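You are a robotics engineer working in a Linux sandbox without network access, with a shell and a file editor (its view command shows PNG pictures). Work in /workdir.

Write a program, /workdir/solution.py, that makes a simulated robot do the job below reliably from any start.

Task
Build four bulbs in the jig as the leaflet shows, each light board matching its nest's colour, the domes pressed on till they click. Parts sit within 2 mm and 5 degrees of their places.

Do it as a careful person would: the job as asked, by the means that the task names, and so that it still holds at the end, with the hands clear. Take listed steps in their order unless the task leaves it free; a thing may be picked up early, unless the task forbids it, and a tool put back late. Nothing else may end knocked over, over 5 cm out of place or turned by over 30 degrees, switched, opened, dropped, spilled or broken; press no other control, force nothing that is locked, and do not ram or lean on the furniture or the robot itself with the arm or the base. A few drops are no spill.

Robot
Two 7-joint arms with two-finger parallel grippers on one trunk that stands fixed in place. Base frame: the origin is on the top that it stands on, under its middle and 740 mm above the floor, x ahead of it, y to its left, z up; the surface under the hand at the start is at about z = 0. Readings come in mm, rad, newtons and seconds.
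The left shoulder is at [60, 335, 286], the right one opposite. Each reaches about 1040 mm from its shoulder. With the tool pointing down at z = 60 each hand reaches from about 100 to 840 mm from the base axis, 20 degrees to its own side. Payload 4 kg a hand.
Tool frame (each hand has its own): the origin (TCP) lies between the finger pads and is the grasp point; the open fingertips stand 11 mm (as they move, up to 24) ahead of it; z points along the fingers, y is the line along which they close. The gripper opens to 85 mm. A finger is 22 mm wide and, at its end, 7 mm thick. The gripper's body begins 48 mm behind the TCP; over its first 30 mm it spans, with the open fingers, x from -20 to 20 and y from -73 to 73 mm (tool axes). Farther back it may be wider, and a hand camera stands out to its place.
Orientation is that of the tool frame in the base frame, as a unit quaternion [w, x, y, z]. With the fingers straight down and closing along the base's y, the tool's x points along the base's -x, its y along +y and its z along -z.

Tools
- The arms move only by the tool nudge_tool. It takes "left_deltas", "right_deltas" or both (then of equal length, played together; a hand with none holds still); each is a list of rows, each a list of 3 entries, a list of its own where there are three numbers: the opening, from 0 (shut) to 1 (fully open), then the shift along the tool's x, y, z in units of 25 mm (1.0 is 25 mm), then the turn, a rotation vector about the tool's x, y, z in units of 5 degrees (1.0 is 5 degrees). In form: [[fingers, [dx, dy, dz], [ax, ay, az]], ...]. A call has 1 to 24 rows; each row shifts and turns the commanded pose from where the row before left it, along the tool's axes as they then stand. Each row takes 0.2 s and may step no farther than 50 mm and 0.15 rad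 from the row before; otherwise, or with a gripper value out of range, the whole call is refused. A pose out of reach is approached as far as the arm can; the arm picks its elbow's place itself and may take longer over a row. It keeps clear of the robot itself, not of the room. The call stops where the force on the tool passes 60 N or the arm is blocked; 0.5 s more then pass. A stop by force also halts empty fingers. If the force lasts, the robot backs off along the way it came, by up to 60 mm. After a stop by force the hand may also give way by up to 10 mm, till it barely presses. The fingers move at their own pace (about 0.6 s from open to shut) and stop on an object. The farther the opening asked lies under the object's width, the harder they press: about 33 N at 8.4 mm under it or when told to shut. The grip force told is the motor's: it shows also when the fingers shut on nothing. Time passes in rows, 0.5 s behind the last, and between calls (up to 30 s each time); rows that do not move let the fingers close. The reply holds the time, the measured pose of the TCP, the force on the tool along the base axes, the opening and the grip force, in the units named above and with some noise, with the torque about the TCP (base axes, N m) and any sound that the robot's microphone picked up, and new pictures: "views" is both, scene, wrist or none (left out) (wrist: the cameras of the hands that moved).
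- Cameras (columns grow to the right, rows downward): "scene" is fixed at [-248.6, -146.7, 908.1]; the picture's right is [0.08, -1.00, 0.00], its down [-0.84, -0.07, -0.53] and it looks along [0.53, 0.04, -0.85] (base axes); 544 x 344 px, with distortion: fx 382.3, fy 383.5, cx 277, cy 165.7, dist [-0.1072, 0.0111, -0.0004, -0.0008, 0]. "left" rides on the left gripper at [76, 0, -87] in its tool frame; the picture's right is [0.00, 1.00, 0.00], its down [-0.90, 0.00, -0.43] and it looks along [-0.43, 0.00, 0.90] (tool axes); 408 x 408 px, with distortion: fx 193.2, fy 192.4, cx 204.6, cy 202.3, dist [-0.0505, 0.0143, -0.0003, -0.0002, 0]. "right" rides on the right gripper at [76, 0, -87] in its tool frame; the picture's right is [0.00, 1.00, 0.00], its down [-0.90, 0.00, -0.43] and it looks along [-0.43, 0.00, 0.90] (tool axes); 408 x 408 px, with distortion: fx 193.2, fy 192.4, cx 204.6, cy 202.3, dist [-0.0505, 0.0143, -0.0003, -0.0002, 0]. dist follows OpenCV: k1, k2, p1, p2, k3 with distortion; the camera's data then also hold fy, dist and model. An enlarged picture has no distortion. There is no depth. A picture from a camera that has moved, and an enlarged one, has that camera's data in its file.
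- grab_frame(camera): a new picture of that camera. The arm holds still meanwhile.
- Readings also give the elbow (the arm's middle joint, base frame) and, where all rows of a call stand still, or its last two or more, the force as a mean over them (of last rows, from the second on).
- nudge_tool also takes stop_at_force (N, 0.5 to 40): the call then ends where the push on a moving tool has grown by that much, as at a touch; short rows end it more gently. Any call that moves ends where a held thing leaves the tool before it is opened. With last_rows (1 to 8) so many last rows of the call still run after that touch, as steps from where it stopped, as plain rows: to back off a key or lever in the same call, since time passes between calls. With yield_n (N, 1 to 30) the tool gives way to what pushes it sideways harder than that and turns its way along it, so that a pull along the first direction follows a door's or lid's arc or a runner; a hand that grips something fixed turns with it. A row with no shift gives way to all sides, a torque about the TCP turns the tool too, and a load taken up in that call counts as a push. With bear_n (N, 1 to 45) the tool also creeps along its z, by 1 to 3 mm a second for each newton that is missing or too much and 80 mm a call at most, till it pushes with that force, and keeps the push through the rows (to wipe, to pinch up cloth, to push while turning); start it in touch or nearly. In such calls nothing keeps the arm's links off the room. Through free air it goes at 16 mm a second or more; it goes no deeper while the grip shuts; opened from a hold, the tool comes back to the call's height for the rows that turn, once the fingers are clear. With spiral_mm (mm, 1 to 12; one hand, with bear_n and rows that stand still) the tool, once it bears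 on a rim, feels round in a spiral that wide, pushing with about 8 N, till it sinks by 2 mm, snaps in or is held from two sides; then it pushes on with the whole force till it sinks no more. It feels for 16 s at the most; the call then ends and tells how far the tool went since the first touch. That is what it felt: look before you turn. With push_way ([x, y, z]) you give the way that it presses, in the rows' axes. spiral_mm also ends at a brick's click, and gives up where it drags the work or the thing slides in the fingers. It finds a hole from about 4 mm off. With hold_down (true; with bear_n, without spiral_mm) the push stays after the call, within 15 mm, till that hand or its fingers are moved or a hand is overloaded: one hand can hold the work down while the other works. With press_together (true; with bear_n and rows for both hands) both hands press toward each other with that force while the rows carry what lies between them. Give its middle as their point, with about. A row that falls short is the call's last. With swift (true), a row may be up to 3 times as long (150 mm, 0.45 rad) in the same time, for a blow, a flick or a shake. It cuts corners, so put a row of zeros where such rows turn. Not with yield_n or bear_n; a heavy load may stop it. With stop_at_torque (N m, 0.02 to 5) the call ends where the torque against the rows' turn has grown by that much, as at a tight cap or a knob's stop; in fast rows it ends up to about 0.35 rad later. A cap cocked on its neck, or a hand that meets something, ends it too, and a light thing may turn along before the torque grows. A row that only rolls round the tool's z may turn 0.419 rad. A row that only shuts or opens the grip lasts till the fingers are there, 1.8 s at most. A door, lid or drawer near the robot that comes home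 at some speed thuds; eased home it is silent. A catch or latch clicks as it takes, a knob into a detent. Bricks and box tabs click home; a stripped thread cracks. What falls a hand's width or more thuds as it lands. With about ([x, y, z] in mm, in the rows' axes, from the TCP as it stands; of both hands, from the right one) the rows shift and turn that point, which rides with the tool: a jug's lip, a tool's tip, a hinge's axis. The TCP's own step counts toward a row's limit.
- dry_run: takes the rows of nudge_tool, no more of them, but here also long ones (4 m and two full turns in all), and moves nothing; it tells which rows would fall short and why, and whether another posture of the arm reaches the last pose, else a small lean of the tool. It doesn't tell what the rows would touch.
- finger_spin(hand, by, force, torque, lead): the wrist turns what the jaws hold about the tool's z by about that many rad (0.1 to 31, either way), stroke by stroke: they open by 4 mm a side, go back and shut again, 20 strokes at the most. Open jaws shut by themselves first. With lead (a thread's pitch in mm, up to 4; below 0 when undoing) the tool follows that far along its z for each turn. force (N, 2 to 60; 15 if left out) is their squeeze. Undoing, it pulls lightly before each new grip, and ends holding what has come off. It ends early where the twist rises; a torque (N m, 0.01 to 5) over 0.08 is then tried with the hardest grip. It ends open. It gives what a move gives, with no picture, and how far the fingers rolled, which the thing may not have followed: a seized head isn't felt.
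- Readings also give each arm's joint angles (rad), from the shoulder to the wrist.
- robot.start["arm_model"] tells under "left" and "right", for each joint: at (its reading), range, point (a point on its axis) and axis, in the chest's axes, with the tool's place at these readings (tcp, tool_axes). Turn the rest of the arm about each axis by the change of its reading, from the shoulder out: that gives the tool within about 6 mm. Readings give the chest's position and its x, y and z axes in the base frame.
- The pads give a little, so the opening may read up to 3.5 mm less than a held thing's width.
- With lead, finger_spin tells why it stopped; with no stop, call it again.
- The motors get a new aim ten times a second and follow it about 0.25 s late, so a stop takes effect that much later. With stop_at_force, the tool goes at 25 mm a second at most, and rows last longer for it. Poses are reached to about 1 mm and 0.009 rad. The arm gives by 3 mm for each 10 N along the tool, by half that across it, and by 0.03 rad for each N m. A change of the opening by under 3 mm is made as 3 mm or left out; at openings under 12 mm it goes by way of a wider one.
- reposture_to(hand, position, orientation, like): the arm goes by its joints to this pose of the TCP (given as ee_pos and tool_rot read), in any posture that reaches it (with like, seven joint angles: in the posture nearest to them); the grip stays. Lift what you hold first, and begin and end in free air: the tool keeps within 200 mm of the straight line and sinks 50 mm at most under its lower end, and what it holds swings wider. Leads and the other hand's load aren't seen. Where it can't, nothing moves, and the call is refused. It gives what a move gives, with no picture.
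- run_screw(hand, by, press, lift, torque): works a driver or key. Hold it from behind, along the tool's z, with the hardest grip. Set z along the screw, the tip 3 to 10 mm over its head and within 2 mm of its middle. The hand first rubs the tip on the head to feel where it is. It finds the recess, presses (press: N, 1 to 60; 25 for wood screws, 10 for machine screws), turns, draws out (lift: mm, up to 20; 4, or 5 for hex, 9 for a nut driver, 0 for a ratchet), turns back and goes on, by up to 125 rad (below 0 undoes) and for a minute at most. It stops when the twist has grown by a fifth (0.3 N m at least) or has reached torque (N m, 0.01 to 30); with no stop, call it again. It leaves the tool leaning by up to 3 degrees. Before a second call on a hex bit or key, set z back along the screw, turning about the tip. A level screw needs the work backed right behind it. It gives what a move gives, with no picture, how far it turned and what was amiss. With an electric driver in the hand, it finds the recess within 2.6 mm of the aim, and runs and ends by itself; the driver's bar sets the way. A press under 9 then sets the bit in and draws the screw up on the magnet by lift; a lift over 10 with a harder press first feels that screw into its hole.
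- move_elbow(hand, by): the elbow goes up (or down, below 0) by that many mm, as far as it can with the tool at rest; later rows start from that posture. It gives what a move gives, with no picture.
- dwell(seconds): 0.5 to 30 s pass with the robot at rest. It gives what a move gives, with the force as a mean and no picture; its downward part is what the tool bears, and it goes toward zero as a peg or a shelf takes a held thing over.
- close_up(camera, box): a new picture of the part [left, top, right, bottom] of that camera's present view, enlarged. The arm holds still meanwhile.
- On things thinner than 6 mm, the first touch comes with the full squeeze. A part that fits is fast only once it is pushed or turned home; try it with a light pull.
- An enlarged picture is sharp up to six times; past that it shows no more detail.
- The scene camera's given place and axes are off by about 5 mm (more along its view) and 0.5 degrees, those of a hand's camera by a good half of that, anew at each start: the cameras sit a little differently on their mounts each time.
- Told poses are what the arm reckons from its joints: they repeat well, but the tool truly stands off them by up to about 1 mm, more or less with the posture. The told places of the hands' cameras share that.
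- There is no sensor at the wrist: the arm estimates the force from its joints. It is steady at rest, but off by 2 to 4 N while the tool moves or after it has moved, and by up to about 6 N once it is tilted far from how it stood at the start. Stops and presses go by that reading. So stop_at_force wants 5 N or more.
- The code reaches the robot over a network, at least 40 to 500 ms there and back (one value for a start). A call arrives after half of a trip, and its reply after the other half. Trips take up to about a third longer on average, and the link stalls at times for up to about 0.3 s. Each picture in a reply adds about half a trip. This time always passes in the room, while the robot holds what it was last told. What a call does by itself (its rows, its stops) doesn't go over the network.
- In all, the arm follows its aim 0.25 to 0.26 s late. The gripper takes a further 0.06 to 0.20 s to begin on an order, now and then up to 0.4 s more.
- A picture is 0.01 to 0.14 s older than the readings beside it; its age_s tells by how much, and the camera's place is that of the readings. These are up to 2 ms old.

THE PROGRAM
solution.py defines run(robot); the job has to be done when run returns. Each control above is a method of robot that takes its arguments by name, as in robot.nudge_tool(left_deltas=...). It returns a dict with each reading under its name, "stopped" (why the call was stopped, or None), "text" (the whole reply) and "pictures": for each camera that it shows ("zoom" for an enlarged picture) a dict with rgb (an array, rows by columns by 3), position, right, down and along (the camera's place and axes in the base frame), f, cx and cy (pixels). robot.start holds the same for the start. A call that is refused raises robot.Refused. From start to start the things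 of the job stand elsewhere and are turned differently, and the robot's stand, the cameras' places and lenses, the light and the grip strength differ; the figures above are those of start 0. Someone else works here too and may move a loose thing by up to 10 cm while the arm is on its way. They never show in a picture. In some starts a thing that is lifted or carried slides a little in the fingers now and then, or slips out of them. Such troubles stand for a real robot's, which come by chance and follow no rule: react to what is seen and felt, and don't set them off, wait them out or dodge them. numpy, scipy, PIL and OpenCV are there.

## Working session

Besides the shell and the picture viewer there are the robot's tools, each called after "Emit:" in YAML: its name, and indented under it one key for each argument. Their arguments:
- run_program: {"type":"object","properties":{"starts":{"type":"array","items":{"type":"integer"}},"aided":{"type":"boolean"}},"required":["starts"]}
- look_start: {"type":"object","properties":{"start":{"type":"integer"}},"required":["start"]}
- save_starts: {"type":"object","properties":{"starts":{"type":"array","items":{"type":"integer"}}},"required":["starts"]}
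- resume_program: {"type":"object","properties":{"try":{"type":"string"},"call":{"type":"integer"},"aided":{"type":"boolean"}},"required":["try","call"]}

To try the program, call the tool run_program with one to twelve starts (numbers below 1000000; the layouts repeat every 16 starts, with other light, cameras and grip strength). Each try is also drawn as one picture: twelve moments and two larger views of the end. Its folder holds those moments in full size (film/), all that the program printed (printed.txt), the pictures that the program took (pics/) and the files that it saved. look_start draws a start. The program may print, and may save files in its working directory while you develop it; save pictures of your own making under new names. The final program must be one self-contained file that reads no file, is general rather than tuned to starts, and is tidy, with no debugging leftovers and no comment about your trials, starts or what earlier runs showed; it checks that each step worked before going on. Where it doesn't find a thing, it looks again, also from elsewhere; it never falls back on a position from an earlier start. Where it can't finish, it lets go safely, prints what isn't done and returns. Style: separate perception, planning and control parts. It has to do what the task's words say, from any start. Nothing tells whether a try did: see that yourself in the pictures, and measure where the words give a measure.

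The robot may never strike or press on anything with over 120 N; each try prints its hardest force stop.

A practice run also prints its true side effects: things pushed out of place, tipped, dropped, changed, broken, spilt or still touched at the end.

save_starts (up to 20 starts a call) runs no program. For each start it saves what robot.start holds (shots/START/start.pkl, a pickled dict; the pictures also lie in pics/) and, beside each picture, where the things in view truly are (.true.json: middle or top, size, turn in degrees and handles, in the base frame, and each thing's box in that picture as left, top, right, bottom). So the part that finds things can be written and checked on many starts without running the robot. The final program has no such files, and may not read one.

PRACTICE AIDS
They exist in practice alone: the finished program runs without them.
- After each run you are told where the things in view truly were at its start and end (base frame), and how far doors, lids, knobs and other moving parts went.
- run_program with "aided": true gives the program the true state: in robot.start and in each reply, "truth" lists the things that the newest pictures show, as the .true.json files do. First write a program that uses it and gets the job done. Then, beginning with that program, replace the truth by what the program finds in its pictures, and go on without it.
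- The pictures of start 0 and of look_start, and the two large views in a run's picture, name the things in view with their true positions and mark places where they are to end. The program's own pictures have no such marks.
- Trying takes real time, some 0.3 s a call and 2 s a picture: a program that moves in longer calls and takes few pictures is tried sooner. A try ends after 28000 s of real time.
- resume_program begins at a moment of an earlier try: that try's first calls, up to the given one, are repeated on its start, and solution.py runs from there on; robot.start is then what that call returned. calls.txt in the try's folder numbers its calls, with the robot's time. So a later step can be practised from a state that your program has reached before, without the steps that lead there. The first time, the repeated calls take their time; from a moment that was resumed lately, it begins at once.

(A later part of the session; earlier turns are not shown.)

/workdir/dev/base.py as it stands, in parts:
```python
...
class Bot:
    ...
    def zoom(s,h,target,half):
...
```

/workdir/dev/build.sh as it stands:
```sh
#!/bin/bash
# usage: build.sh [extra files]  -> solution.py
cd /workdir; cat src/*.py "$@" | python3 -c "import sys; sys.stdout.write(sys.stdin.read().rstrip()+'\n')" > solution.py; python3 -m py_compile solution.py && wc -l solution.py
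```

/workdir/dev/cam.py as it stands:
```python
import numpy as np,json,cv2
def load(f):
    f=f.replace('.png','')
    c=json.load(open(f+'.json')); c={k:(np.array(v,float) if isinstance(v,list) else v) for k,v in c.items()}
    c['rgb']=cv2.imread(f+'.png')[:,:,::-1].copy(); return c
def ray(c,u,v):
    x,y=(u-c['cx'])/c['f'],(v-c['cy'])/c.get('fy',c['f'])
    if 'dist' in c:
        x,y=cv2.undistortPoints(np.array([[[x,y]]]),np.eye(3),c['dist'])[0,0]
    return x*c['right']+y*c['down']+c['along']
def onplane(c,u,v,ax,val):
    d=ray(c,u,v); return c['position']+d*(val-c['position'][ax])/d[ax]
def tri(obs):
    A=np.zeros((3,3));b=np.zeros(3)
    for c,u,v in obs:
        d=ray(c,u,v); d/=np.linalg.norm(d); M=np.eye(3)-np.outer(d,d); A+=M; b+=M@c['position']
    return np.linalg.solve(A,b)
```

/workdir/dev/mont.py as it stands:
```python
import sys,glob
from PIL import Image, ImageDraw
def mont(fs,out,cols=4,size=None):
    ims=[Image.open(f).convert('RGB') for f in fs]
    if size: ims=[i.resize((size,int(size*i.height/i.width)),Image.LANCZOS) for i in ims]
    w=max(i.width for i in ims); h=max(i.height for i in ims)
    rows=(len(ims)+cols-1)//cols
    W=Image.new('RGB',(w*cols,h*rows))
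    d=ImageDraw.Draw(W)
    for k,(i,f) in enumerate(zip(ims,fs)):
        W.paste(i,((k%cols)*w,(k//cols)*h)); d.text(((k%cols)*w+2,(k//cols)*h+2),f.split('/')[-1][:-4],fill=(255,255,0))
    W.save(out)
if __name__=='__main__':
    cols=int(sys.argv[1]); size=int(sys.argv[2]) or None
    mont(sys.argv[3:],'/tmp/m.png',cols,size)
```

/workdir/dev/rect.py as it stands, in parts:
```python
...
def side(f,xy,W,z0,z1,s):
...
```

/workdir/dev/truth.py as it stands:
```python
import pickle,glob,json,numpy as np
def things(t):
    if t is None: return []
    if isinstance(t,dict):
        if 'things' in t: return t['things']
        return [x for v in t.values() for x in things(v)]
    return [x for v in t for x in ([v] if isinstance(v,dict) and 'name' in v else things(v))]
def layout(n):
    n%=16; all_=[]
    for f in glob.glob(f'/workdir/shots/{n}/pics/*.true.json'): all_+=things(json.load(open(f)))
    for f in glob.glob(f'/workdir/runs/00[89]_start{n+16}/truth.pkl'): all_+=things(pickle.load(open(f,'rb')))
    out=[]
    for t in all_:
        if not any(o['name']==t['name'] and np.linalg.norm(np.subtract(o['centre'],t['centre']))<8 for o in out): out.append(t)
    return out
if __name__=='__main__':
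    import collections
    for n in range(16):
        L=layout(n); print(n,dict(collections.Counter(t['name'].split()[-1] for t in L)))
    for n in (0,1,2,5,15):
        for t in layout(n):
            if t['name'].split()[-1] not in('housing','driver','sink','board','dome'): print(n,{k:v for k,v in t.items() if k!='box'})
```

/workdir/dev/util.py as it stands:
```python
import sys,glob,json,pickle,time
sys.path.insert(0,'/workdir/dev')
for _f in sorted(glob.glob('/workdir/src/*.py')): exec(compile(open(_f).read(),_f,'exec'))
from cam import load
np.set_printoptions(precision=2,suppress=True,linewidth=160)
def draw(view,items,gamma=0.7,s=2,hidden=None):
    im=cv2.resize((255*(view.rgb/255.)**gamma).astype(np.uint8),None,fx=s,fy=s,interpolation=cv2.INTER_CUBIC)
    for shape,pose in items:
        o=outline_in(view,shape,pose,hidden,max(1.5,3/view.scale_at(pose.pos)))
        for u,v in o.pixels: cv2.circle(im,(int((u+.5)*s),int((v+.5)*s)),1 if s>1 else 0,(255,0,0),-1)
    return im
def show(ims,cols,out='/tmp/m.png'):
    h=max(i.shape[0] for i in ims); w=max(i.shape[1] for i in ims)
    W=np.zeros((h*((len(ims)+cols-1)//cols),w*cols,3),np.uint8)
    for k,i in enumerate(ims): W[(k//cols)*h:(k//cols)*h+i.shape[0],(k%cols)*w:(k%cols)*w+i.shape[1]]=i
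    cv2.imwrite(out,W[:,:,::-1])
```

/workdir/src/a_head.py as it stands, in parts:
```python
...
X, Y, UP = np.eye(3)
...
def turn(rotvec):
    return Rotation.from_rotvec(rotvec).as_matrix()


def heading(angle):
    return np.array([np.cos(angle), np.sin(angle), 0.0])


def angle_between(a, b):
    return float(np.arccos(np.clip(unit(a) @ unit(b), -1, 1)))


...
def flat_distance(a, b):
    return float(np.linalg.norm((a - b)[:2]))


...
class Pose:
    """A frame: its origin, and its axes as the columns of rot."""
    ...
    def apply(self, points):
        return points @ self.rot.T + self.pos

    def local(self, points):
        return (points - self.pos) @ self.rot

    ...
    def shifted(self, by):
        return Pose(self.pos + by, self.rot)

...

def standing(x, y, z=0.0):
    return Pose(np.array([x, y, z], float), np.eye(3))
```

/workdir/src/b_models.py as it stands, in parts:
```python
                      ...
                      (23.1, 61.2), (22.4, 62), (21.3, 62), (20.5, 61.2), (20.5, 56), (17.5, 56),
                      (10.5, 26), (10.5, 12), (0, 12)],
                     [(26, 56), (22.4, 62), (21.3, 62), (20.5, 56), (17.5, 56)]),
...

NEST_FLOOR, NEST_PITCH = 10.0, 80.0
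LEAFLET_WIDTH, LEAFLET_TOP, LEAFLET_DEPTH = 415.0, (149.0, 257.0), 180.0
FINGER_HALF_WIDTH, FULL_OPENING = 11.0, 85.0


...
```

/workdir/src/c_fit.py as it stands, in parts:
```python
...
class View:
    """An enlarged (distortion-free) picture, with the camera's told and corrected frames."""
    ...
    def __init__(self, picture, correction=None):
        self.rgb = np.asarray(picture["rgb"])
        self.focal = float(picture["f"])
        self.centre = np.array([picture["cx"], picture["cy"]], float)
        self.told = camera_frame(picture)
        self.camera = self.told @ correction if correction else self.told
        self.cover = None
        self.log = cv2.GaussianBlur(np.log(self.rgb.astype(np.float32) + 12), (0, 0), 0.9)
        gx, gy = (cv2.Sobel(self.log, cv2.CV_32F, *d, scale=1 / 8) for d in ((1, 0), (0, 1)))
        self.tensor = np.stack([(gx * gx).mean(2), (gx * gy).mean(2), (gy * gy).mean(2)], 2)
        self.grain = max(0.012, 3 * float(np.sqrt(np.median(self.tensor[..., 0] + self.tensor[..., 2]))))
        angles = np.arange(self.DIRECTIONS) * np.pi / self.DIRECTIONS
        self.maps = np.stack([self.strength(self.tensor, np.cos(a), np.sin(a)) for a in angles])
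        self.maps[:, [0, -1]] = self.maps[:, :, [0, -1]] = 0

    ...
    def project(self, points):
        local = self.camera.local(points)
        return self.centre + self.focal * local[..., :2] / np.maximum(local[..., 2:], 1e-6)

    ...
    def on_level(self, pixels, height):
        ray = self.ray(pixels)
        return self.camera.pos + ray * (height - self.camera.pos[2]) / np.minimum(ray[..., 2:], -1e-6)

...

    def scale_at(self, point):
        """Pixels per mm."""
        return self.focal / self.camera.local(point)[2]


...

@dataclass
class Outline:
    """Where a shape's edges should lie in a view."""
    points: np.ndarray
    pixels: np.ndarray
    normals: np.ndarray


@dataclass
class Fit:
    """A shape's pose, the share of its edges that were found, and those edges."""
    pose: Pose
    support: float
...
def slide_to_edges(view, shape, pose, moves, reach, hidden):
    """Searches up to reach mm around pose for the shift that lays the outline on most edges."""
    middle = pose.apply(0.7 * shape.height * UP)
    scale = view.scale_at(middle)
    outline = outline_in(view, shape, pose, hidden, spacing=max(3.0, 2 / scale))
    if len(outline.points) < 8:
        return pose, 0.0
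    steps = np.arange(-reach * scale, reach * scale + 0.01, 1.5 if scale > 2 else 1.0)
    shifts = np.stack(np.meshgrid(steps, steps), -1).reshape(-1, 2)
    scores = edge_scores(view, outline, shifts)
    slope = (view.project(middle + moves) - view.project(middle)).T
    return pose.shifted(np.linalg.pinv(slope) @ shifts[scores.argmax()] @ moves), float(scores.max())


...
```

View /workdir/runs/012_start0/film.png

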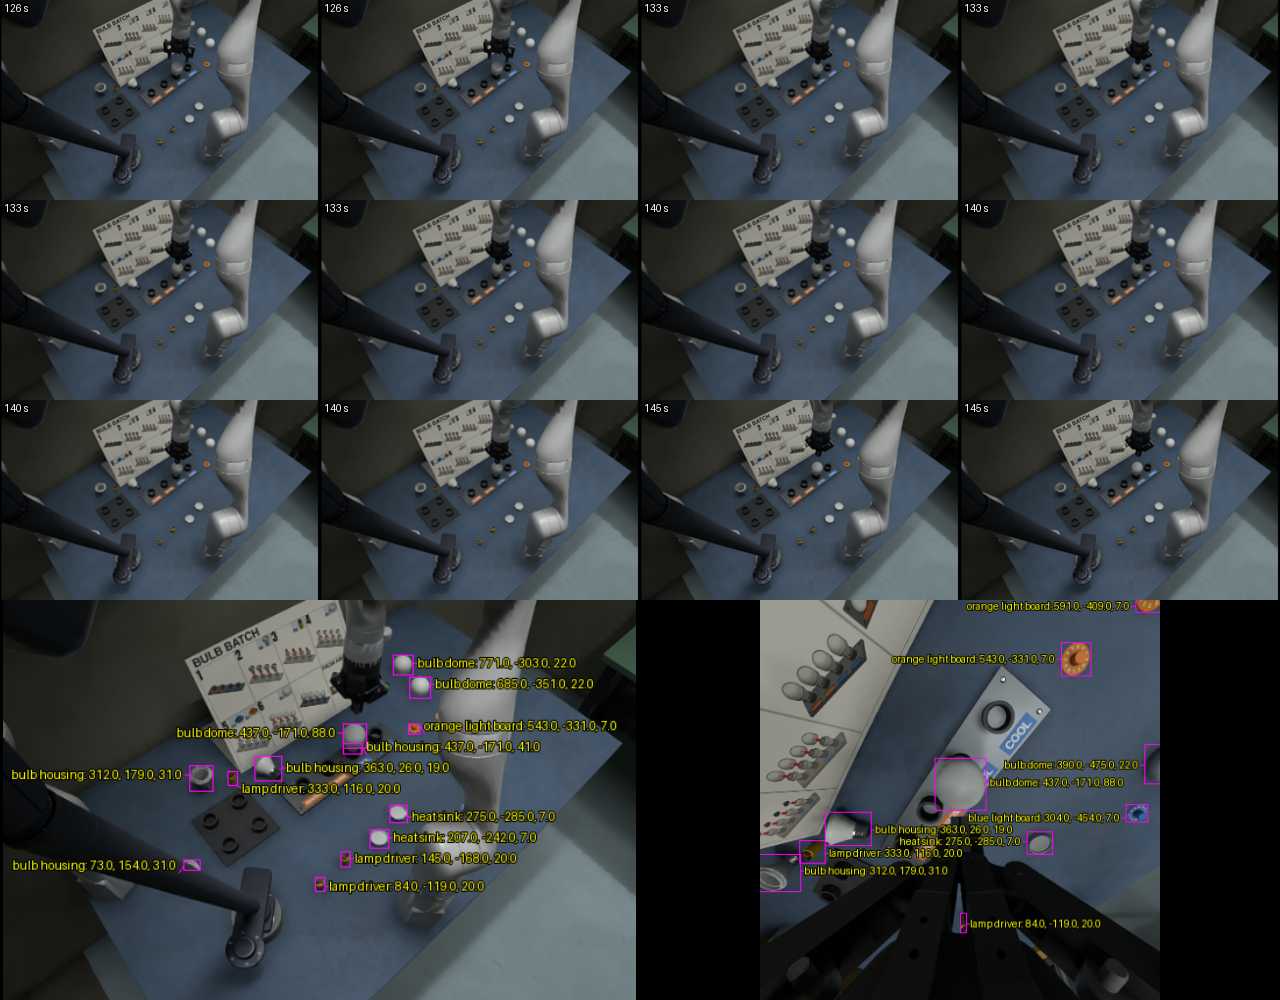

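```bash
cd /workdir
cat > dev/x_press.py <<'EOF'


def run(robot):
    np.set_printoptions(precision=1,suppress=True,linewidth=160)
    rd=dict(robot.start)
    def pose(): return np.array(rd['right_ee_pos'])
    def nud(rows,**k):
        r=robot.nudge_tool(right_deltas=rows,**k); rd.update(r); return r
    r=nud([[0,[0,0,0],[0,0,0]]])
    dz=pose()[2]-(64+24+4)
    nud([[0,[0,0,dz/100],[0,0,0]]]*4)
    for k in range(10):
        r=nud([[0,[0,0,1.5/25],[0,0,0]]])
        print(pose(),rd['right_force'],r.get('heard'))
        if rd['right_force'][2]>22: break
    nud([[0,[0,0,-1.5],[0,0,0]]]*2)
    print([(t['name'],t['centre'],t['tilt'],t['size']) for t in robot.grab_frame(camera='right').get('truth',[]) if flat_distance(np.array(t['centre']),np.array([437,-171,0]))<20])
EOF
dev/build.sh dev/x_press.py
```

```text
716 solution.py
```

Emit:
resume_program:
  try: "010_start0"
  call: 42
  aided: true

```text
start 0: the program ran to its end; ended at 72 s after 14 calls; force stops 0; side effects: none; picture: runs/013_start0/film.png
truly, at the start (base frame, mm): bulb housing middle [363.0, 26.0, 19.0], turned -38.0 degrees; lamp driver middle [145.0, -168.0, 20.0], turned -166.0 degrees; heat sink middle [207.0, -242.0, 7.0], turned 104.0 degrees; orange light board middle [543.0, -331.0, 7.0], turned 112.0 degrees; bulb housing middle [243.0, -34.0, 31.0], turned 42.0 degrees; lamp driver middle [84.0, -119.0, 20.0], turned 6.0 degrees; heat sink middle [275.0, -285.0, 7.0], turned -92.0 degrees; orange light board middle [591.0, -409.0, 7.0], turned -157.0 degrees; bulb housing middle [73.0, 154.0, 31.0], turned 31.0 degrees; lamp driver middle [209.0, -81.0, 20.0], turned 100.0 degrees; heat sink middle [386.0, -325.0, 7.0], turned -152.0 degrees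; blue light board middle [304.0, -454.0, 7.0], turned -91.0 degrees; bulb housing middle [312.0, 179.0, 31.0], turned -57.0 degrees; lamp driver middle [333.0, 116.0, 20.0], turned 39.0 degrees; heat sink middle [552.0, -470.0, 7.0], turned -141.0 degrees; blue light board middle [442.0, -400.0, 7.0], turned -29.0 degrees
truly, at the end (base frame, mm): bulb housing middle [363.0, 26.0, 19.0], turned -38.0 degrees; lamp driver middle [145.0, -168.0, 20.0], turned -166.0 degrees; heat sink middle [207.0, -242.0, 7.0], turned 104.0 degrees; orange light board middle [543.0, -331.0, 7.0], turned 112.0 degrees; bulb housing middle [437.0, -172.0, 41.0], turned 42.0 degrees; lamp driver middle [84.0, -119.0, 20.0], turned 6.0 degrees; heat sink middle [275.0, -285.0, 7.0], turned -92.0 degrees; bulb housing middle [73.0, 154.0, 31.0], turned 31.0 degrees; lamp driver middle [437.0, -172.0, 44.0], turned 96.0 degrees; heat sink middle [386.0, -325.0, 7.0], turned -152.0 degrees; blue light board middle [304.0, -454.0, 7.0], turned -91.0 degrees; bulb housing middle [312.0, 179.0, 31.0], turned -57.0 degrees; lamp driver middle [333.0, 116.0, 20.0], turned 39.0 degrees; blue light board middle [442.0, -400.0, 7.0], turned -29.0 degrees; bulb dome middle [771.0, -303.0, 22.0], turned 64.0 degrees; bulb dome middle [595.0, -260.0, 22.0], turned -162.0 degrees
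[ 436.7 -171.5   90. ] [0.6, 0.5, -0.7] None
[ 437.3 -171.2   88.9] [-1.7, 1.2, -1.3] None
[ 437.6 -171.2   88. ] [-2.2, -1.2, 1.9] None
[ 437.4 -171.1   87.9] [-1.9, -1.3, 3.5] None
[ 437.9 -170.8   87.6] [-2.3, -1.7, 7.9] None
[ 437.9 -170.6   87.6] [-2.8, -2.2, 10.0] None
[ 438.  -170.9   87.6] [-3.3, -1.4, 12.0] None
[ 438.1 -170.7   87.5] [-4.4, -1.6, 16.3] None
[ 438.2 -170.4   87.5] [-5.1, -2.6, 19.1] None
[ 438.4 -170.3   87.4] [-6.0, -2.0, 23.2] None
[('bulb housing', [437.0, -172.0, 41.0], 0, [52.0, 52.0, 62.0]), ('lamp driver', [437.0, -172.0, 44.0], 0, [20.0, 20.0, 40.0])]
```

```bash
cd /workdir && cat > dev/data.py <<'EOF'
import glob
from truth import layout
SETS={}
for d in sorted(glob.glob('/workdir/runs/00[789]_start*')):
    SETS[int(d.split('start')[-1])]=sorted(glob.glob(d+'/pics/*zoom.png'))[:8]
SETS=dict(sorted(SETS.items(),key=lambda kv:kv[0]%16))
EOF
cd dev; python3 - <<'EOF'
from data import *
from mont import mont
mont([SETS[k][4] for k in SETS],'/tmp/m.png',4,360)
print(list(SETS))
EOF
```

```text
[16, 17, 18, 3, 20, 21, 6, 23, 24, 25, 26, 27, 28, 29, 30, 31]
```

View /tmp/m.png

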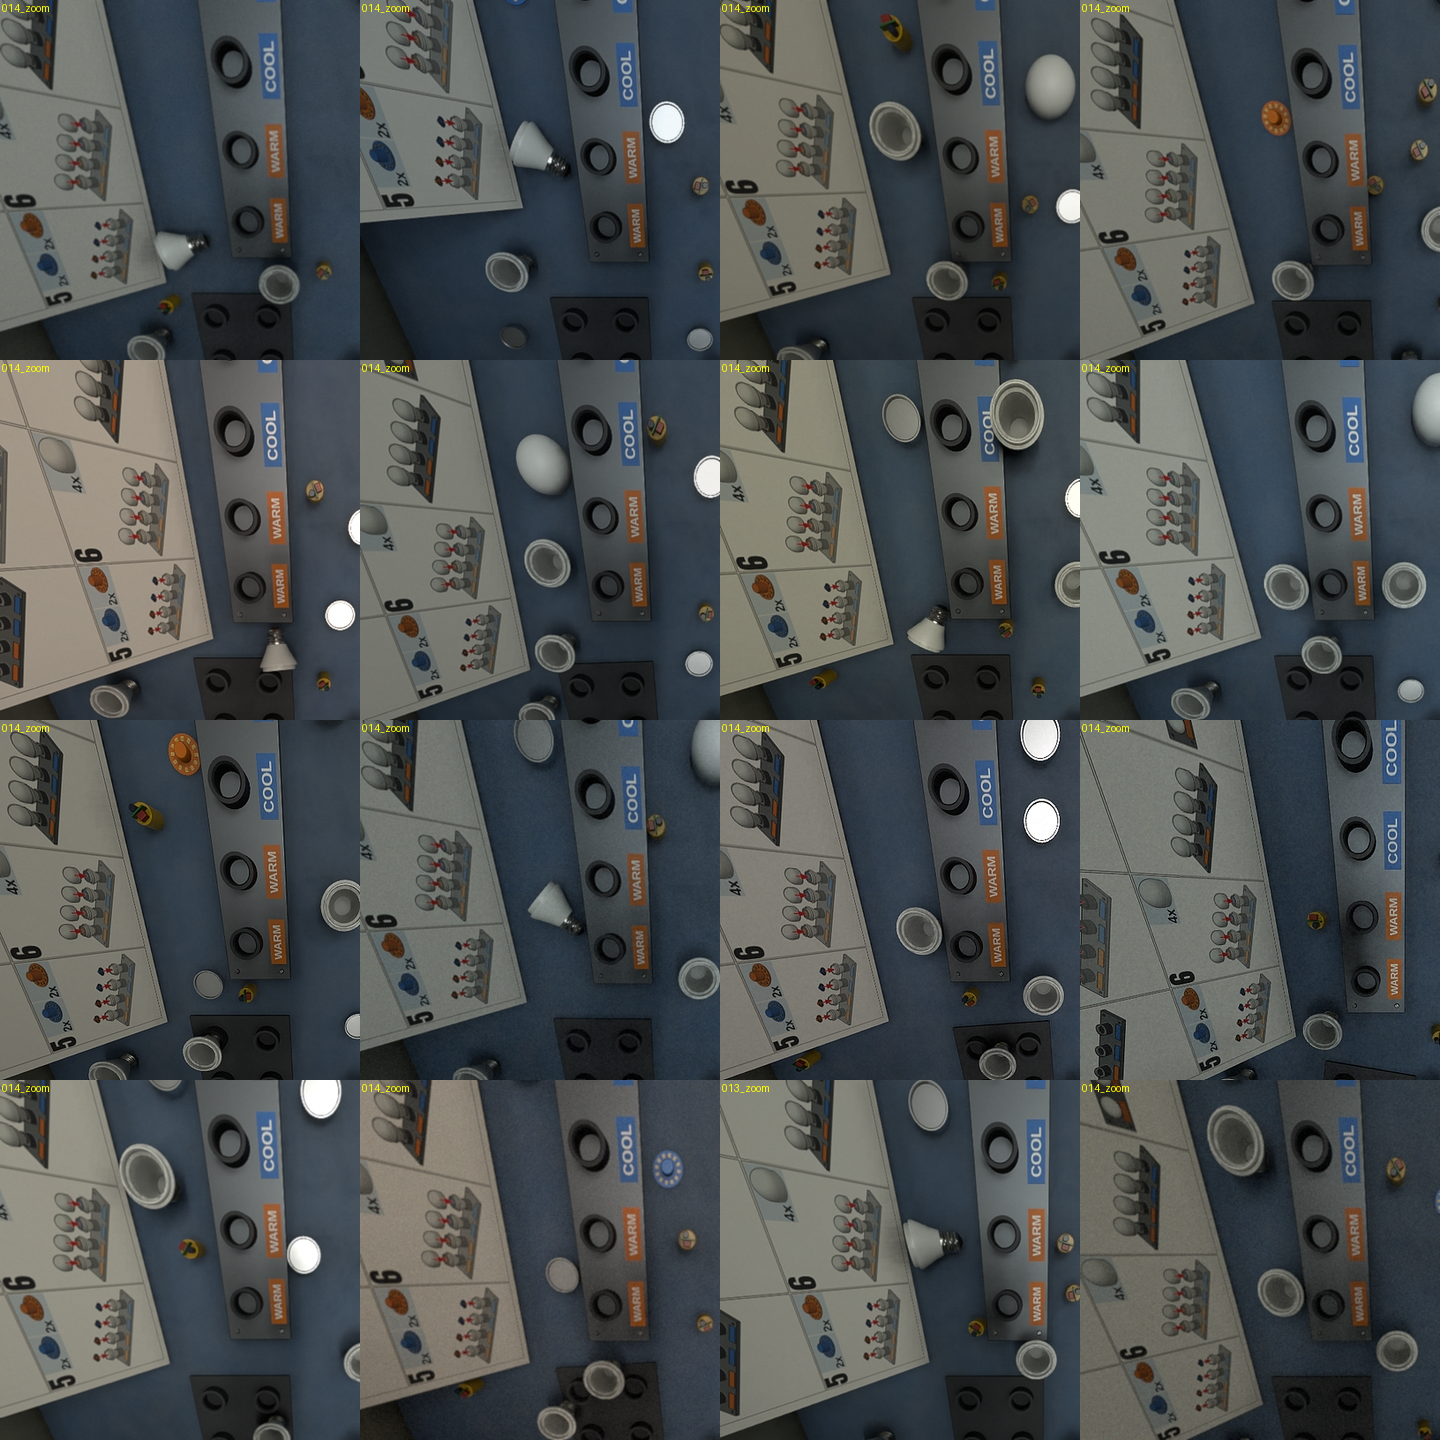

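```bash
cd /workdir && cat > /tmp/t.py <<'EOF'
exec(open('/workdir/dev/util.py').read())
from data import *
ims=[]
for k in (20,29,31,25):
    for j in (0,4,7):
        v=View(load(SETS[k][j]))
        lg=np.log(cv2.GaussianBlur(v.rgb.astype(np.float32),(0,0),1.3)+4)
        u=lg[...,0]-lg[...,2]; w=lg[...,1]-(lg[...,0]+lg[...,2])/2
        h,e=np.histogram(u,bins=60,range=(-1.2,0.6)); u0=e[np.argmax(h[:36])]
        w0=np.median(w[np.abs(u-u0)<0.06])
        print(k,j,round(u0,2),round(w0,2),np.percentile(u[np.abs(u-u0)<0.25],[2,50,98]).round(2),round(v.grain,3))
        ims.append(np.clip(np.stack([(u-u0)*200+80,(w-w0)*400+100,lg.mean(2)*70-200],2),0,255).astype(np.uint8))
show(ims,4)
EOF
python3 /tmp/t.py
```

```text
20 0 -0.27 -0.0 [-0.32 -0.26 -0.09] 0.015
20 4 -0.27 -0.0 [-0.33 -0.23 -0.05] 0.022
20 7 -0.27 -0.0 [-0.33 -0.25 -0.08] 0.021
29 0 -0.3 0.0 [-0.33 -0.27 -0.11] 0.039
29 4 -0.27 -0.0 [-0.36 -0.25 -0.06] 0.044
29 7 -0.3 0.0 [-0.35 -0.26 -0.09] 0.048
31 0 -0.36 0.03 [-0.41 -0.34 -0.2 ] 0.047
31 4 -0.36 0.02 [-0.41 -0.32 -0.15] 0.053
31 7 -0.36 0.03 [-0.43 -0.33 -0.16] 0.052
25 0 -0.48 0.03 [-0.53 -0.44 -0.31] 0.042
25 4 -0.45 0.03 [-0.52 -0.42 -0.24] 0.047
25 7 -0.45 0.03 [-0.51 -0.43 -0.27] 0.046
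```

View /tmp/m.png

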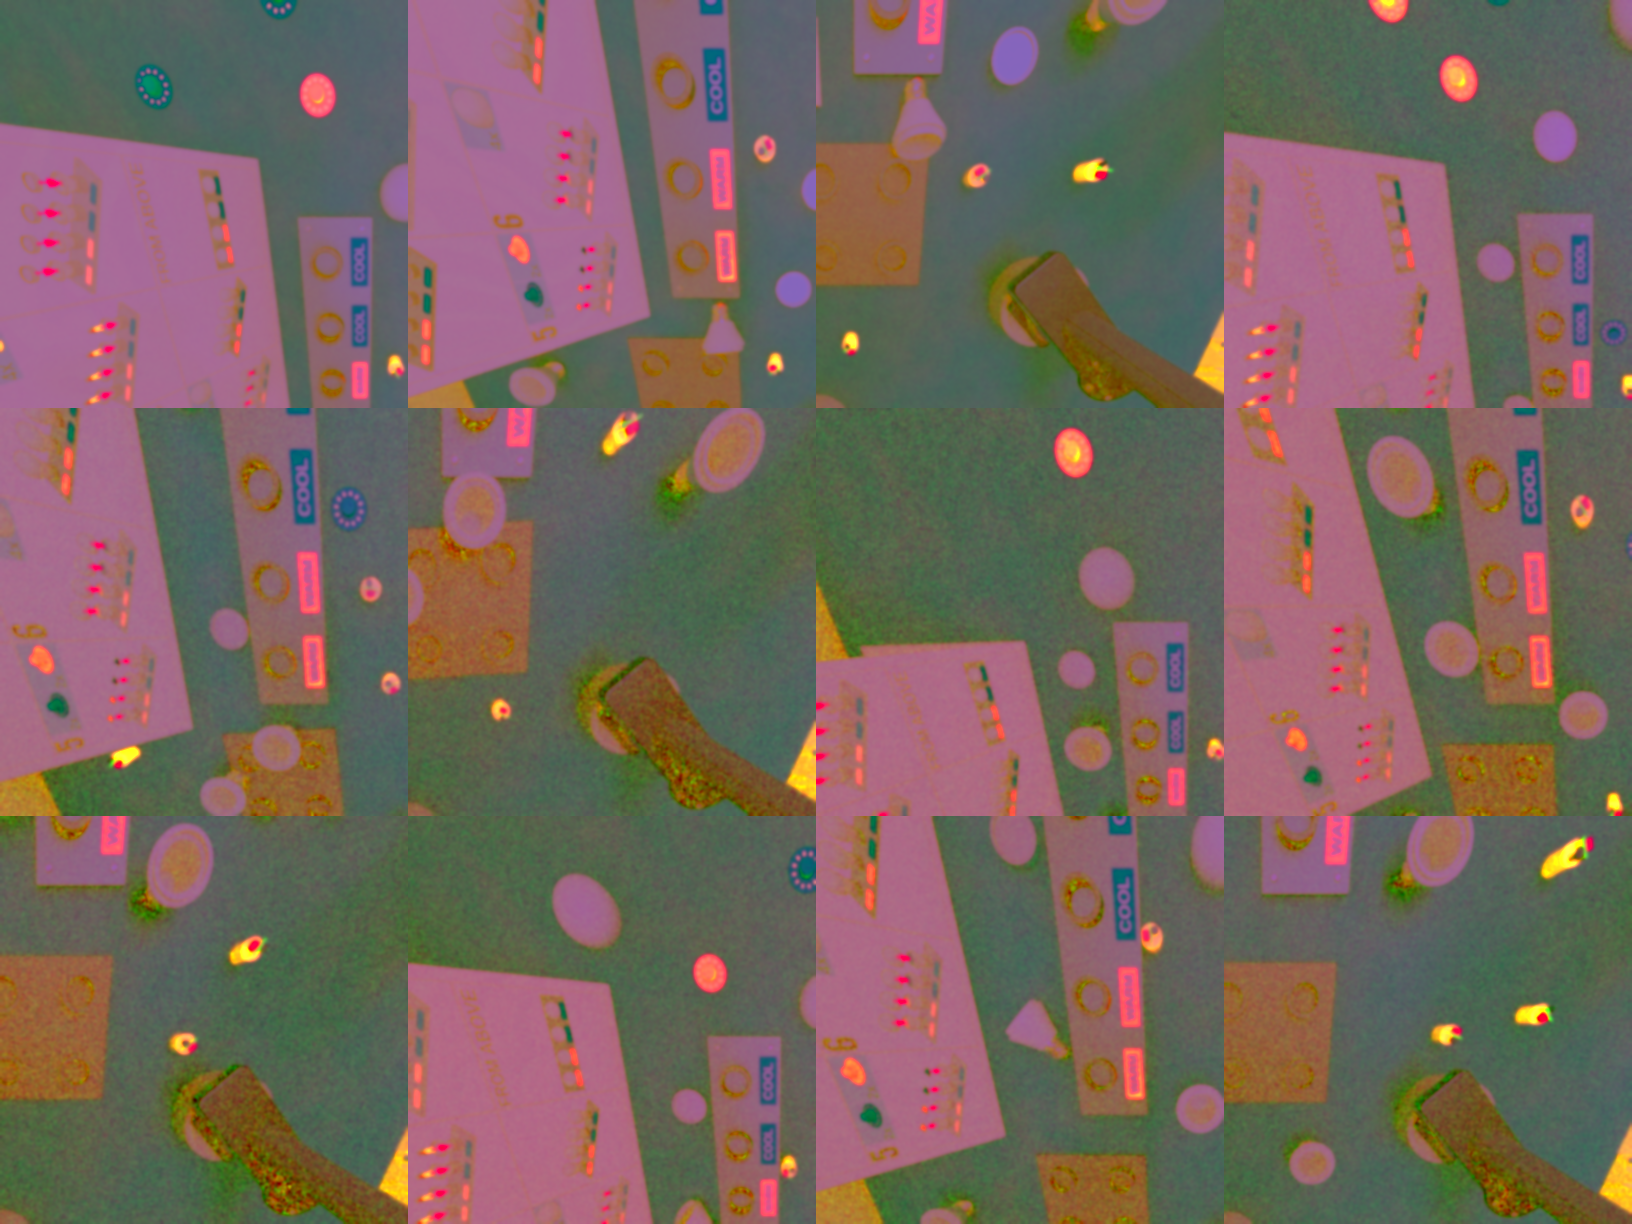

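```bash
cd /workdir && cat > /tmp/t.py <<'EOF'
exec(open('/workdir/dev/util.py').read())
# ortho of jig and tray for dimensions
ims=[]
def ortho(v,c,ang,z,hw,hh,s):
    gx,gy=np.meshgrid(np.arange(-hw,hw,1/s),np.arange(hh,-hh,-1/s))
    P=np.array([*c,z])+gx[...,None]*heading(ang)+gy[...,None]*heading(ang+np.pi/2)
    im=cv2.remap(v.rgb,v.project(P).astype(np.float32),None,cv2.INTER_CUBIC)
    im=(255*(im/255.)**0.6).astype(np.uint8)
    for k in range(-200,201,20):
        cv2.line(im,(int((k+hw)*s),0),(int((k+hw)*s),8),(255,255,0)); cv2.putText(im,str(k),(int((k+hw)*s),20),0,0.35,(255,255,0))
        cv2.line(im,(0,int((hh-k)*s)),(8,int((hh-k)*s)),(255,255,0)); cv2.putText(im,str(k),(10,int((hh-k)*s)),0,0.35,(255,255,0))
    return im
C=Pose(np.array([0.3,1.5,3.1]),np.eye(3))
v=View(load('/workdir/runs/010_start0/pics/'+sorted(f for f in __import__('os').listdir('/workdir/runs/010_start0/pics') if 'zoom.png' in f)[1]),C)
ims.append(ortho(v,(408.4,-143.5),-np.pi/4,10,190,70,3.5))
from data import *
v=View(load(SETS[16][4])); ims.append(ortho(v,(408.4,-143.5),-np.pi/4,10,190,70,3.5))
a=View(load(SETS[16][6])); b=View(load(SETS[16][7]))
ims.append(np.hstack([ortho(x,(216,88),-np.pi/4,6,95,95,3.5) for x in (a,b)]))
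cv2.imwrite('/tmp/m.png',np.vstack(ims)[:,:,::-1])
EOF
python3 /tmp/t.py
```

```text
(no output)
```

View /tmp/m.png

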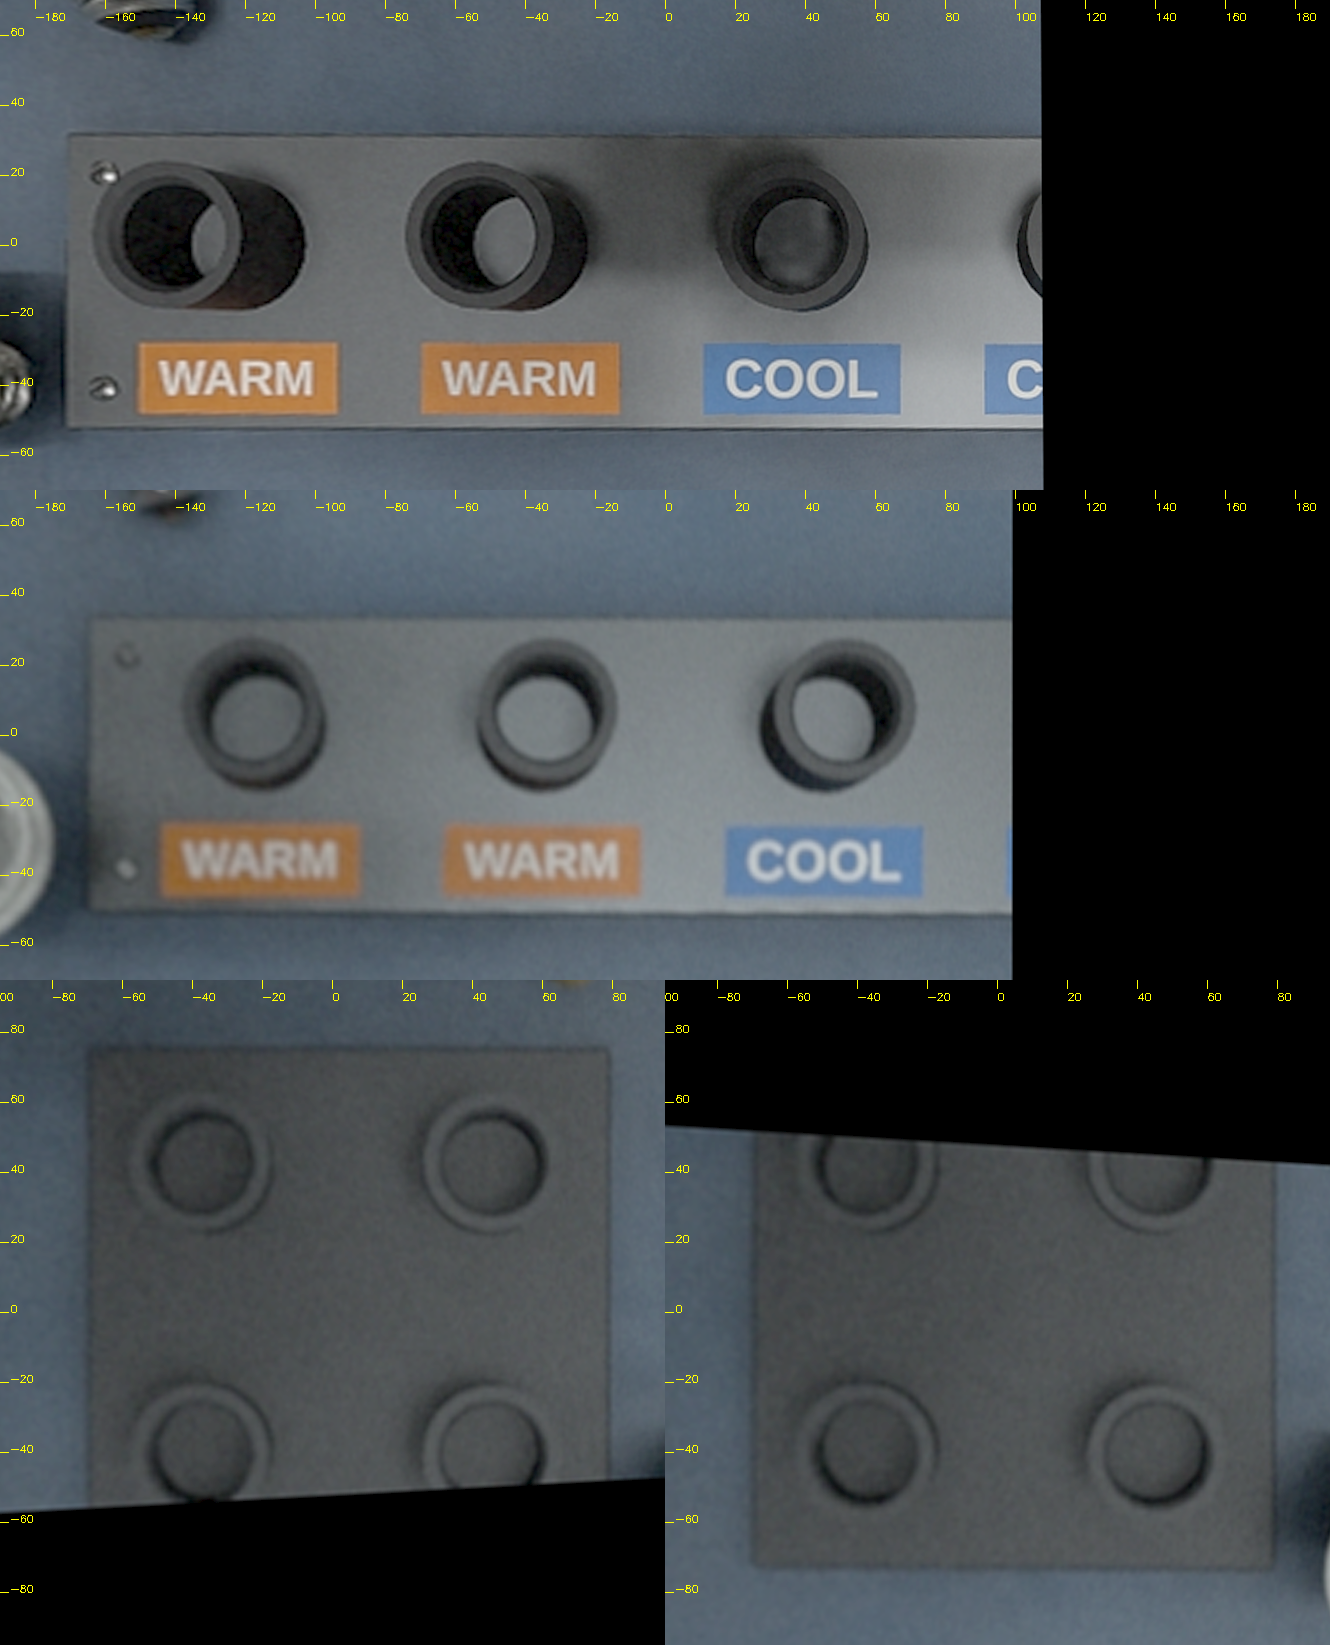

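```bash
cd /workdir && python3 - <<'EOF'
p='/workdir/src/a_head.py'; s=open(p).read()
s=s.replace('''def standing(x, y, z=0.0):
    return Pose(np.array([x, y, z], float), np.eye(3))
''','''def standing(x, y, z=0.0, angle=0.0):
    return Pose(np.array([x, y, z], float), turn(angle * UP))


def grid(*axes):
    return np.stack(np.meshgrid(*axes), -1).reshape(-1, len(axes)).astype(float)
''')
open(p,'w').write(s)
p='/workdir/src/b_models.py'; s=open(p).read()
s=s.replace("(10.5, 26), (10.5, 12), (0, 12)]","(10.5, 26), (10.5, 14), (0, 14)]")
s=s.replace('''NEST_FLOOR, NEST_PITCH = 10.0, 80.0
''','''NEST_FLOOR, NEST_PITCH = 10.0, 80.0
JIG_PLATE, LABEL_OFFSET = ((-170, -52), (170, 32)), -38.0
TRAY_PLATE, TRAY_FLOOR, TRAY_TOP = ((-74, -74), (74, 74)), 6.0, 24.0
''')
s=s[:s.index('@dataclass\nclass Bench')]+'''@dataclass
class Bench:
    """What is known of the bench. The y axes of wall and leaflet point into them."""
    leaflet: Pose = None
    wall: Pose = None
    jig: Pose = None
    tray: Pose = None
    nests: list = field(default_factory=list)
    parts: list = field(default_factory=list)


'''
open(p,'w').write(s)
p='/workdir/src/c_fit.py'; s=open(p).read()
s=s.replace("        self.cover = None\n","        self.cover, self.masks = None, {}\n")
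s=s.replace("    shifts = np.stack(np.meshgrid(steps, steps), -1).reshape(-1, 2)\n","    shifts = grid(steps, steps)\n")
s=s.replace('''    def scale_at(self, point):''','''    def lookup(self, image, pixels):
        """The image's nearest values; those of its border for pixels outside."""
        at = np.clip(pixels + 0.5, 0, np.array(image.shape[1::-1]) - 1).astype(int)
        return image[at[..., 1], at[..., 0]]

    def scale_at(self, point):''')
open(p,'w').write(s)
EOF
cat > src/d_bench.py <<'EOF'
# ======================================================================================
# Perception: colours, and the things that stay on the bench
# ======================================================================================

def chroma(view):
    """Warmth (red over blue), greenness and brightness of each pixel, on a log scale."""
    red, green, blue = np.moveaxis(np.log(cv2.GaussianBlur(view.rgb.astype(np.float32), (0, 0), 1.2) + 4), 2, 0)
    return red - blue, green - (red + blue) / 2, (red + green + blue) / 3


def table_tint(views):
    """The warmth of the table top, the commonest of the bluer colours, as this camera shows it."""
    warmth = np.concatenate([chroma(view)[0][::4, ::4].ravel() for view in views])
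    counts, edges = np.histogram(warmth[warmth < np.percentile(warmth, 60)], bins=100, range=(-1.5, 0.5))
    return float(edges[np.convolve(counts, np.hanning(9), "same").argmax()] + 0.01)


def sort_colours(view, tint):
    """Gives a view its masks: for each class of colour, how far each pixel belongs to it, from 0 to 1."""
    def over(values, threshold, width):
        return np.clip((values - threshold) / width + 0.5, 0, 1)

    warmth, greenness, brightness = chroma(view)
    warmth = warmth - tint
    table = over(-np.abs(warmth - 0.02), -0.18, 0.08)
    sums = cv2.GaussianBlur(cv2.resize(np.dstack([table * brightness, table]), (32, 32), interpolation=cv2.INTER_AREA),
                            (0, 0), 3.0)
    level = (sums[..., 0] + 1e-3 * np.median(brightness)) / (sums[..., 1] + 1e-3)
    brightness = brightness - cv2.resize(level, brightness.shape[::-1])
    lit = over(brightness, 0.55, 0.2)
    grey = np.maximum(over(warmth, 0.2, 0.08), lit * over(warmth, 0.0, 0.1)) * over(-warmth, -0.85, 0.15)
    smooth = over(-np.sqrt(view.tensor[..., 0] + view.tensor[..., 2]), -1.5 * view.grain, view.grain)
    view.masks = {
        "table": table * (1 - lit),
        "grey": grey,
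        "dark": grey * over(-brightness, 0.1, 0.2),
        "light": grey * over(brightness, -0.05, 0.3),
        "plain": grey * over(brightness, -0.05, 0.3) * smooth,
        "warm": over(warmth, 0.8, 0.3),
        "orange": over(warmth, 0.8, 0.3) * over(-greenness, -0.1, 0.12),
        "blue": over(-warmth, 0.15, 0.1) * over(brightness, -0.2, 0.2),
    }
    return view


def agreement(views, marks, places):
    """For each place (x, y, angle) of a thing: how well its marks (points, mask, sign) fit the views."""
    c, s = np.cos(places[:, 2:]), np.sin(places[:, 2:])
    total = np.zeros(len(places))
    for points, mask, sign in marks:
        x, y, z = points.T
        world = np.stack([places[:, :1] + c * x - s * y, places[:, 1:2] + s * x + c * y, z + 0 * c], -1)
        votes, seen = 0, 0
        for view in views:
            pixels = view.project(world)
            inside = view.inside(pixels)
            votes, seen = votes + inside * (2 * view.lookup(view.masks[mask], pixels) - 1), seen + inside
        total += sign * (votes / np.maximum(seen, 1)).mean(1)
    return total / sum(abs(sign) for _, _, sign in marks)


def find_place(views, marks, places, step):
    """The best pose for a thing with these marks(margin), searched from coarse to fine; and its score."""
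    rough = [(points[::1 + len(points) // 16], mask, sign) for points, mask, sign in marks(step / 2)]
    scores = np.concatenate([agreement(views, rough, batch) for batch in np.array_split(places, 20)])
    around = grid(*[(-1, 0, 1)] * 3) * [1, 1, 2 / np.ptp(rough[0][0][:, 0])]
    found = []
    for place in places[np.argsort(-scores)[:6]]:
        for size in step * 0.75 ** np.arange(2, 12):
            trials = place + size * around
            scores = agreement(views, marks(max(3.0, size)), trials)
            place = trials[scores.argmax()]
        found.append((scores.max(), place))
    score, (x, y, angle) = max(found, key=lambda entry: entry[0])
    return standing(x, y, angle=angle), score


def border(low, high, margin, height=0.0):
    """Points round a rectangle, margin outside of it."""
    (left, near), (right, far) = np.subtract(low, margin), np.add(high, margin)
    corners = np.array([(left, near), (right, near), (right, far), (left, far)])
    points = np.vstack([np.linspace(a, b, 12, endpoint=False) for a, b in zip(corners, np.roll(corners, -1, 0))])
    return np.column_stack([points, np.full(len(points), height)])


def label_points(k):
    return border((-28, -10), (28, 10), -2.0, NEST_FLOOR) + [(k - 1.5) * NEST_PITCH, LABEL_OFFSET, 0]


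def leaflet_marks(margin):
    length = np.hypot(*LEAFLET_TOP)
    lean = np.array([X, [0, *np.divide(LEAFLET_TOP, length)], 0 * UP])
    inner, outer = (border((-LEAFLET_WIDTH / 2, 0), (LEAFLET_WIDTH / 2, length), m) @ lean for m in (-margin, margin))
    return [(inner, "light", 1), (outer[outer[:, 2] < 120], "table", 0.5), (outer, "light", -0.5)]


def jig_marks(margin):
    labels = np.vstack([label_points(k)[::3] for k in range(4)])
    rings = np.vstack([[(k - 1.5) * NEST_PITCH, 0, 32] + 17 * heading(a) for k in range(4) for a in range(6)])
    return [(border(*JIG_PLATE, -margin, NEST_FLOOR), "table", -1), (border(*JIG_PLATE, margin), "table", 1),
            (labels, "grey", -0.5), (rings, "light", -0.5)]


def tray_marks(margin):
    return [(border(*TRAY_PLATE, -margin, TRAY_FLOOR), "dark", 1), (border(*TRAY_PLATE, margin), "table", 1)]


def find_wall(views, leaflet):
    """The table's back edge: the first line behind the leaflet with no table seen beyond it."""
    seen = [view.on_level(np.argwhere(cv2.erode(view.masks["table"], np.ones((9, 9)))[::4, ::4] > 0.9)[:, ::-1] * 4, 0)
            for view in views]
    seen = np.vstack(seen)
    seen = seen[np.linalg.norm(seen, axis=1) < 1100]
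    hull = cv2.convexHull(seen[:, :2].astype(np.float32), clockwise=False)[:, 0]
    sides = [standing(*a, angle=np.arctan2(*(a - b)[::-1])) for a, b in zip(hull, np.roll(hull, -1, 0))]
    lengths = np.linalg.norm(hull - np.roll(hull, -1, 0), axis=1)
    behind = [(length, side) for length, side in zip(lengths, sides)
              if angle_between(side.rot[:, 1], leaflet.rot[:, 1]) < 0.6 and side.local(leaflet.pos)[1] < -100]
    if behind:
        return max(behind, key=lambda entry: entry[0])[1]
    return leaflet.shifted(LEAFLET_DEPTH * leaflet.rot[:, 1])


def find_bench(views):
    """Leaflet, wall, jig and tray, as far as the views show them."""
    def places(step, span, turns):
        spots = grid(np.arange(-100, 950, step), np.arange(-700, 450, step), np.arange(turns) * span / turns)
        points = spots * [1, 1, 0]
        shown = [v.inside(v.project(points)) * (1 - v.lookup(v.masks["table"], v.project(points))) for v in views]
        return spots[np.max(shown, 0) > 0.5]

    bench = Bench()
    leaflet, score = find_place(views, leaflet_marks, places(40, 2 * np.pi, 24), 40)
    if score > 0.4:
        bench.leaflet, bench.wall = leaflet, find_wall(views, leaflet)
    jig, score2 = find_place(views, jig_marks, places(24, 2 * np.pi, 36), 24)
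    if score2 > 0.4:
        bench.jig = jig
    tray, score3 = find_place(views, tray_marks, places(30, np.pi / 2, 6), 30)
    if score3 > 0.3:
        bench.tray = tray
    bench.scores = score, score2, score3
    return bench


def label_colour(views, jig, k):
    """The colour of the label at nest k, or None."""
    votes = {"orange": 0.0, "blue": 0.0}
    for view, colour in itertools.product(views, votes):
        pixels = view.project(jig.apply(label_points(k)))
        votes[colour] += (view.lookup(view.masks[colour], pixels) * view.inside(pixels)).sum()
    best, other = sorted(votes, key=votes.get, reverse=True)
    return best if votes[best] > 10 + 3 * votes[other] else None


EOF
cat > /tmp/t.py <<'EOF'
exec(open('/workdir/dev/util.py').read())
from data import *
def xya(p): return np.array([*p.pos[:2],np.degrees(np.arctan2(p.rot[1,0],p.rot[0,0]))]).round(0) if p else None
B={}
for k in SETS:
    views=[View(load(f)) for f in SETS[k]]
    t=time.time(); tint=table_tint(views)
    for v in views: sort_colours(v,tint)
    b=find_bench(views); B[k]=b
    print(k,round(tint,2),'leaf',xya(b.leaflet),'wall',round(-b.wall.local(np.zeros(3))[1]),xya(b.wall)[2],'jig',xya(b.jig),'tray',xya(b.tray),np.round(b.scores,2),[str(label_colour(views,b.jig,i))[0] for i in range(4)] if b.jig else '',round(time.time()-t,1))
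pickle.dump({k:{n:(getattr(b,n).pos,getattr(b,n).rot) for n in('leaflet','wall','jig','tray')} for k,b in B.items()},open('/tmp/bench.pkl','wb'))
EOF
python3 /tmp/t.py
```

```text
16 -0.41 leaf [510. -56. -46.] wall 535 -45.0 jig [ 413. -145.  -45.] tray [220.  86.  45.] [0.4  0.9  0.81] ['o', 'o', 'b', 'b'] 1.3
17 -0.43 leaf [ 568. -132.  -44.] wall 539 -45.0 jig [ 411. -141.  -45.] tray [217.  91.  44.] [0.45 0.92 0.96] ['o', 'o', 'b', 'b'] 1.2
18 -0.29 leaf [517. -73. -45.] wall 532 -45.0 jig [ 410. -145.  -45.] tray [217.  86.  45.] [0.43 0.82 0.86] ['o', 'o', 'b', 'b'] 1.2
3 -0.35 leaf [492. -33. -43.] wall 537 -45.0 jig [ 407. -140.  -45.] tray [214.  92.  45.] [0.42 0.76 0.85] ['o', 'o', 'b', 'b'] 1.1Traceback (most recent call last):
  File "/tmp/t.py", line 10, in <module>
    print(k,round(tint,2),'leaf',xya(b.leaflet),'wall',round(-b.wall.local(np.zeros(3))[1]),xya(b.wall)[2],'jig',xya(b.jig),'tray',xya(b.tray),np.round(b.scores,2),[str(label_colour(views,b.jig,i))[0] for i in range(4)] if b.jig else '',round(time.time()-t,1))
                                                              ^^^^^^^^^^^^
AttributeError: 'NoneType' object has no attribute 'local'
```

```bash
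cd /workdir && cat > /tmp/t.py <<'EOF'
exec(open('/workdir/dev/util.py').read())
from data import *
ims=[]
for k in (16,20):
    views=[View(load(f)) for f in SETS[k]]
    tint=table_tint(views)
    for v in views: sort_colours(v,tint)
    pl=grid(np.arange(300,700,40),np.arange(-300,100,40),np.radians([-60,-45,-30]))
    L,s=find_place(views,leaflet_marks,pl,40); print(L.pos,s)
    for j in (0,2,4,6):
        v=views[j]
        for im in ((255*(v.rgb/255.)**0.7).astype(np.uint8),(255*np.dstack([v.masks['light'],v.masks['dark'],v.masks['table']])).astype(np.uint8)):
            for p,_,_ in leaflet_marks(3)[::2]:
                for u,w in v.project(L.apply(p)):
                    if abs(u)+abs(w)<2000: cv2.circle(im,(int(u),int(w)),2,(255,255,0),-1)
            ims.append(im)
show(ims,4)
EOF
python3 /tmp/t.py
```

```text
[511.85 -57.1    0.  ] 0.40421195652173914
[ 468.85 -108.4     0.  ] 0.46195652173913043
```

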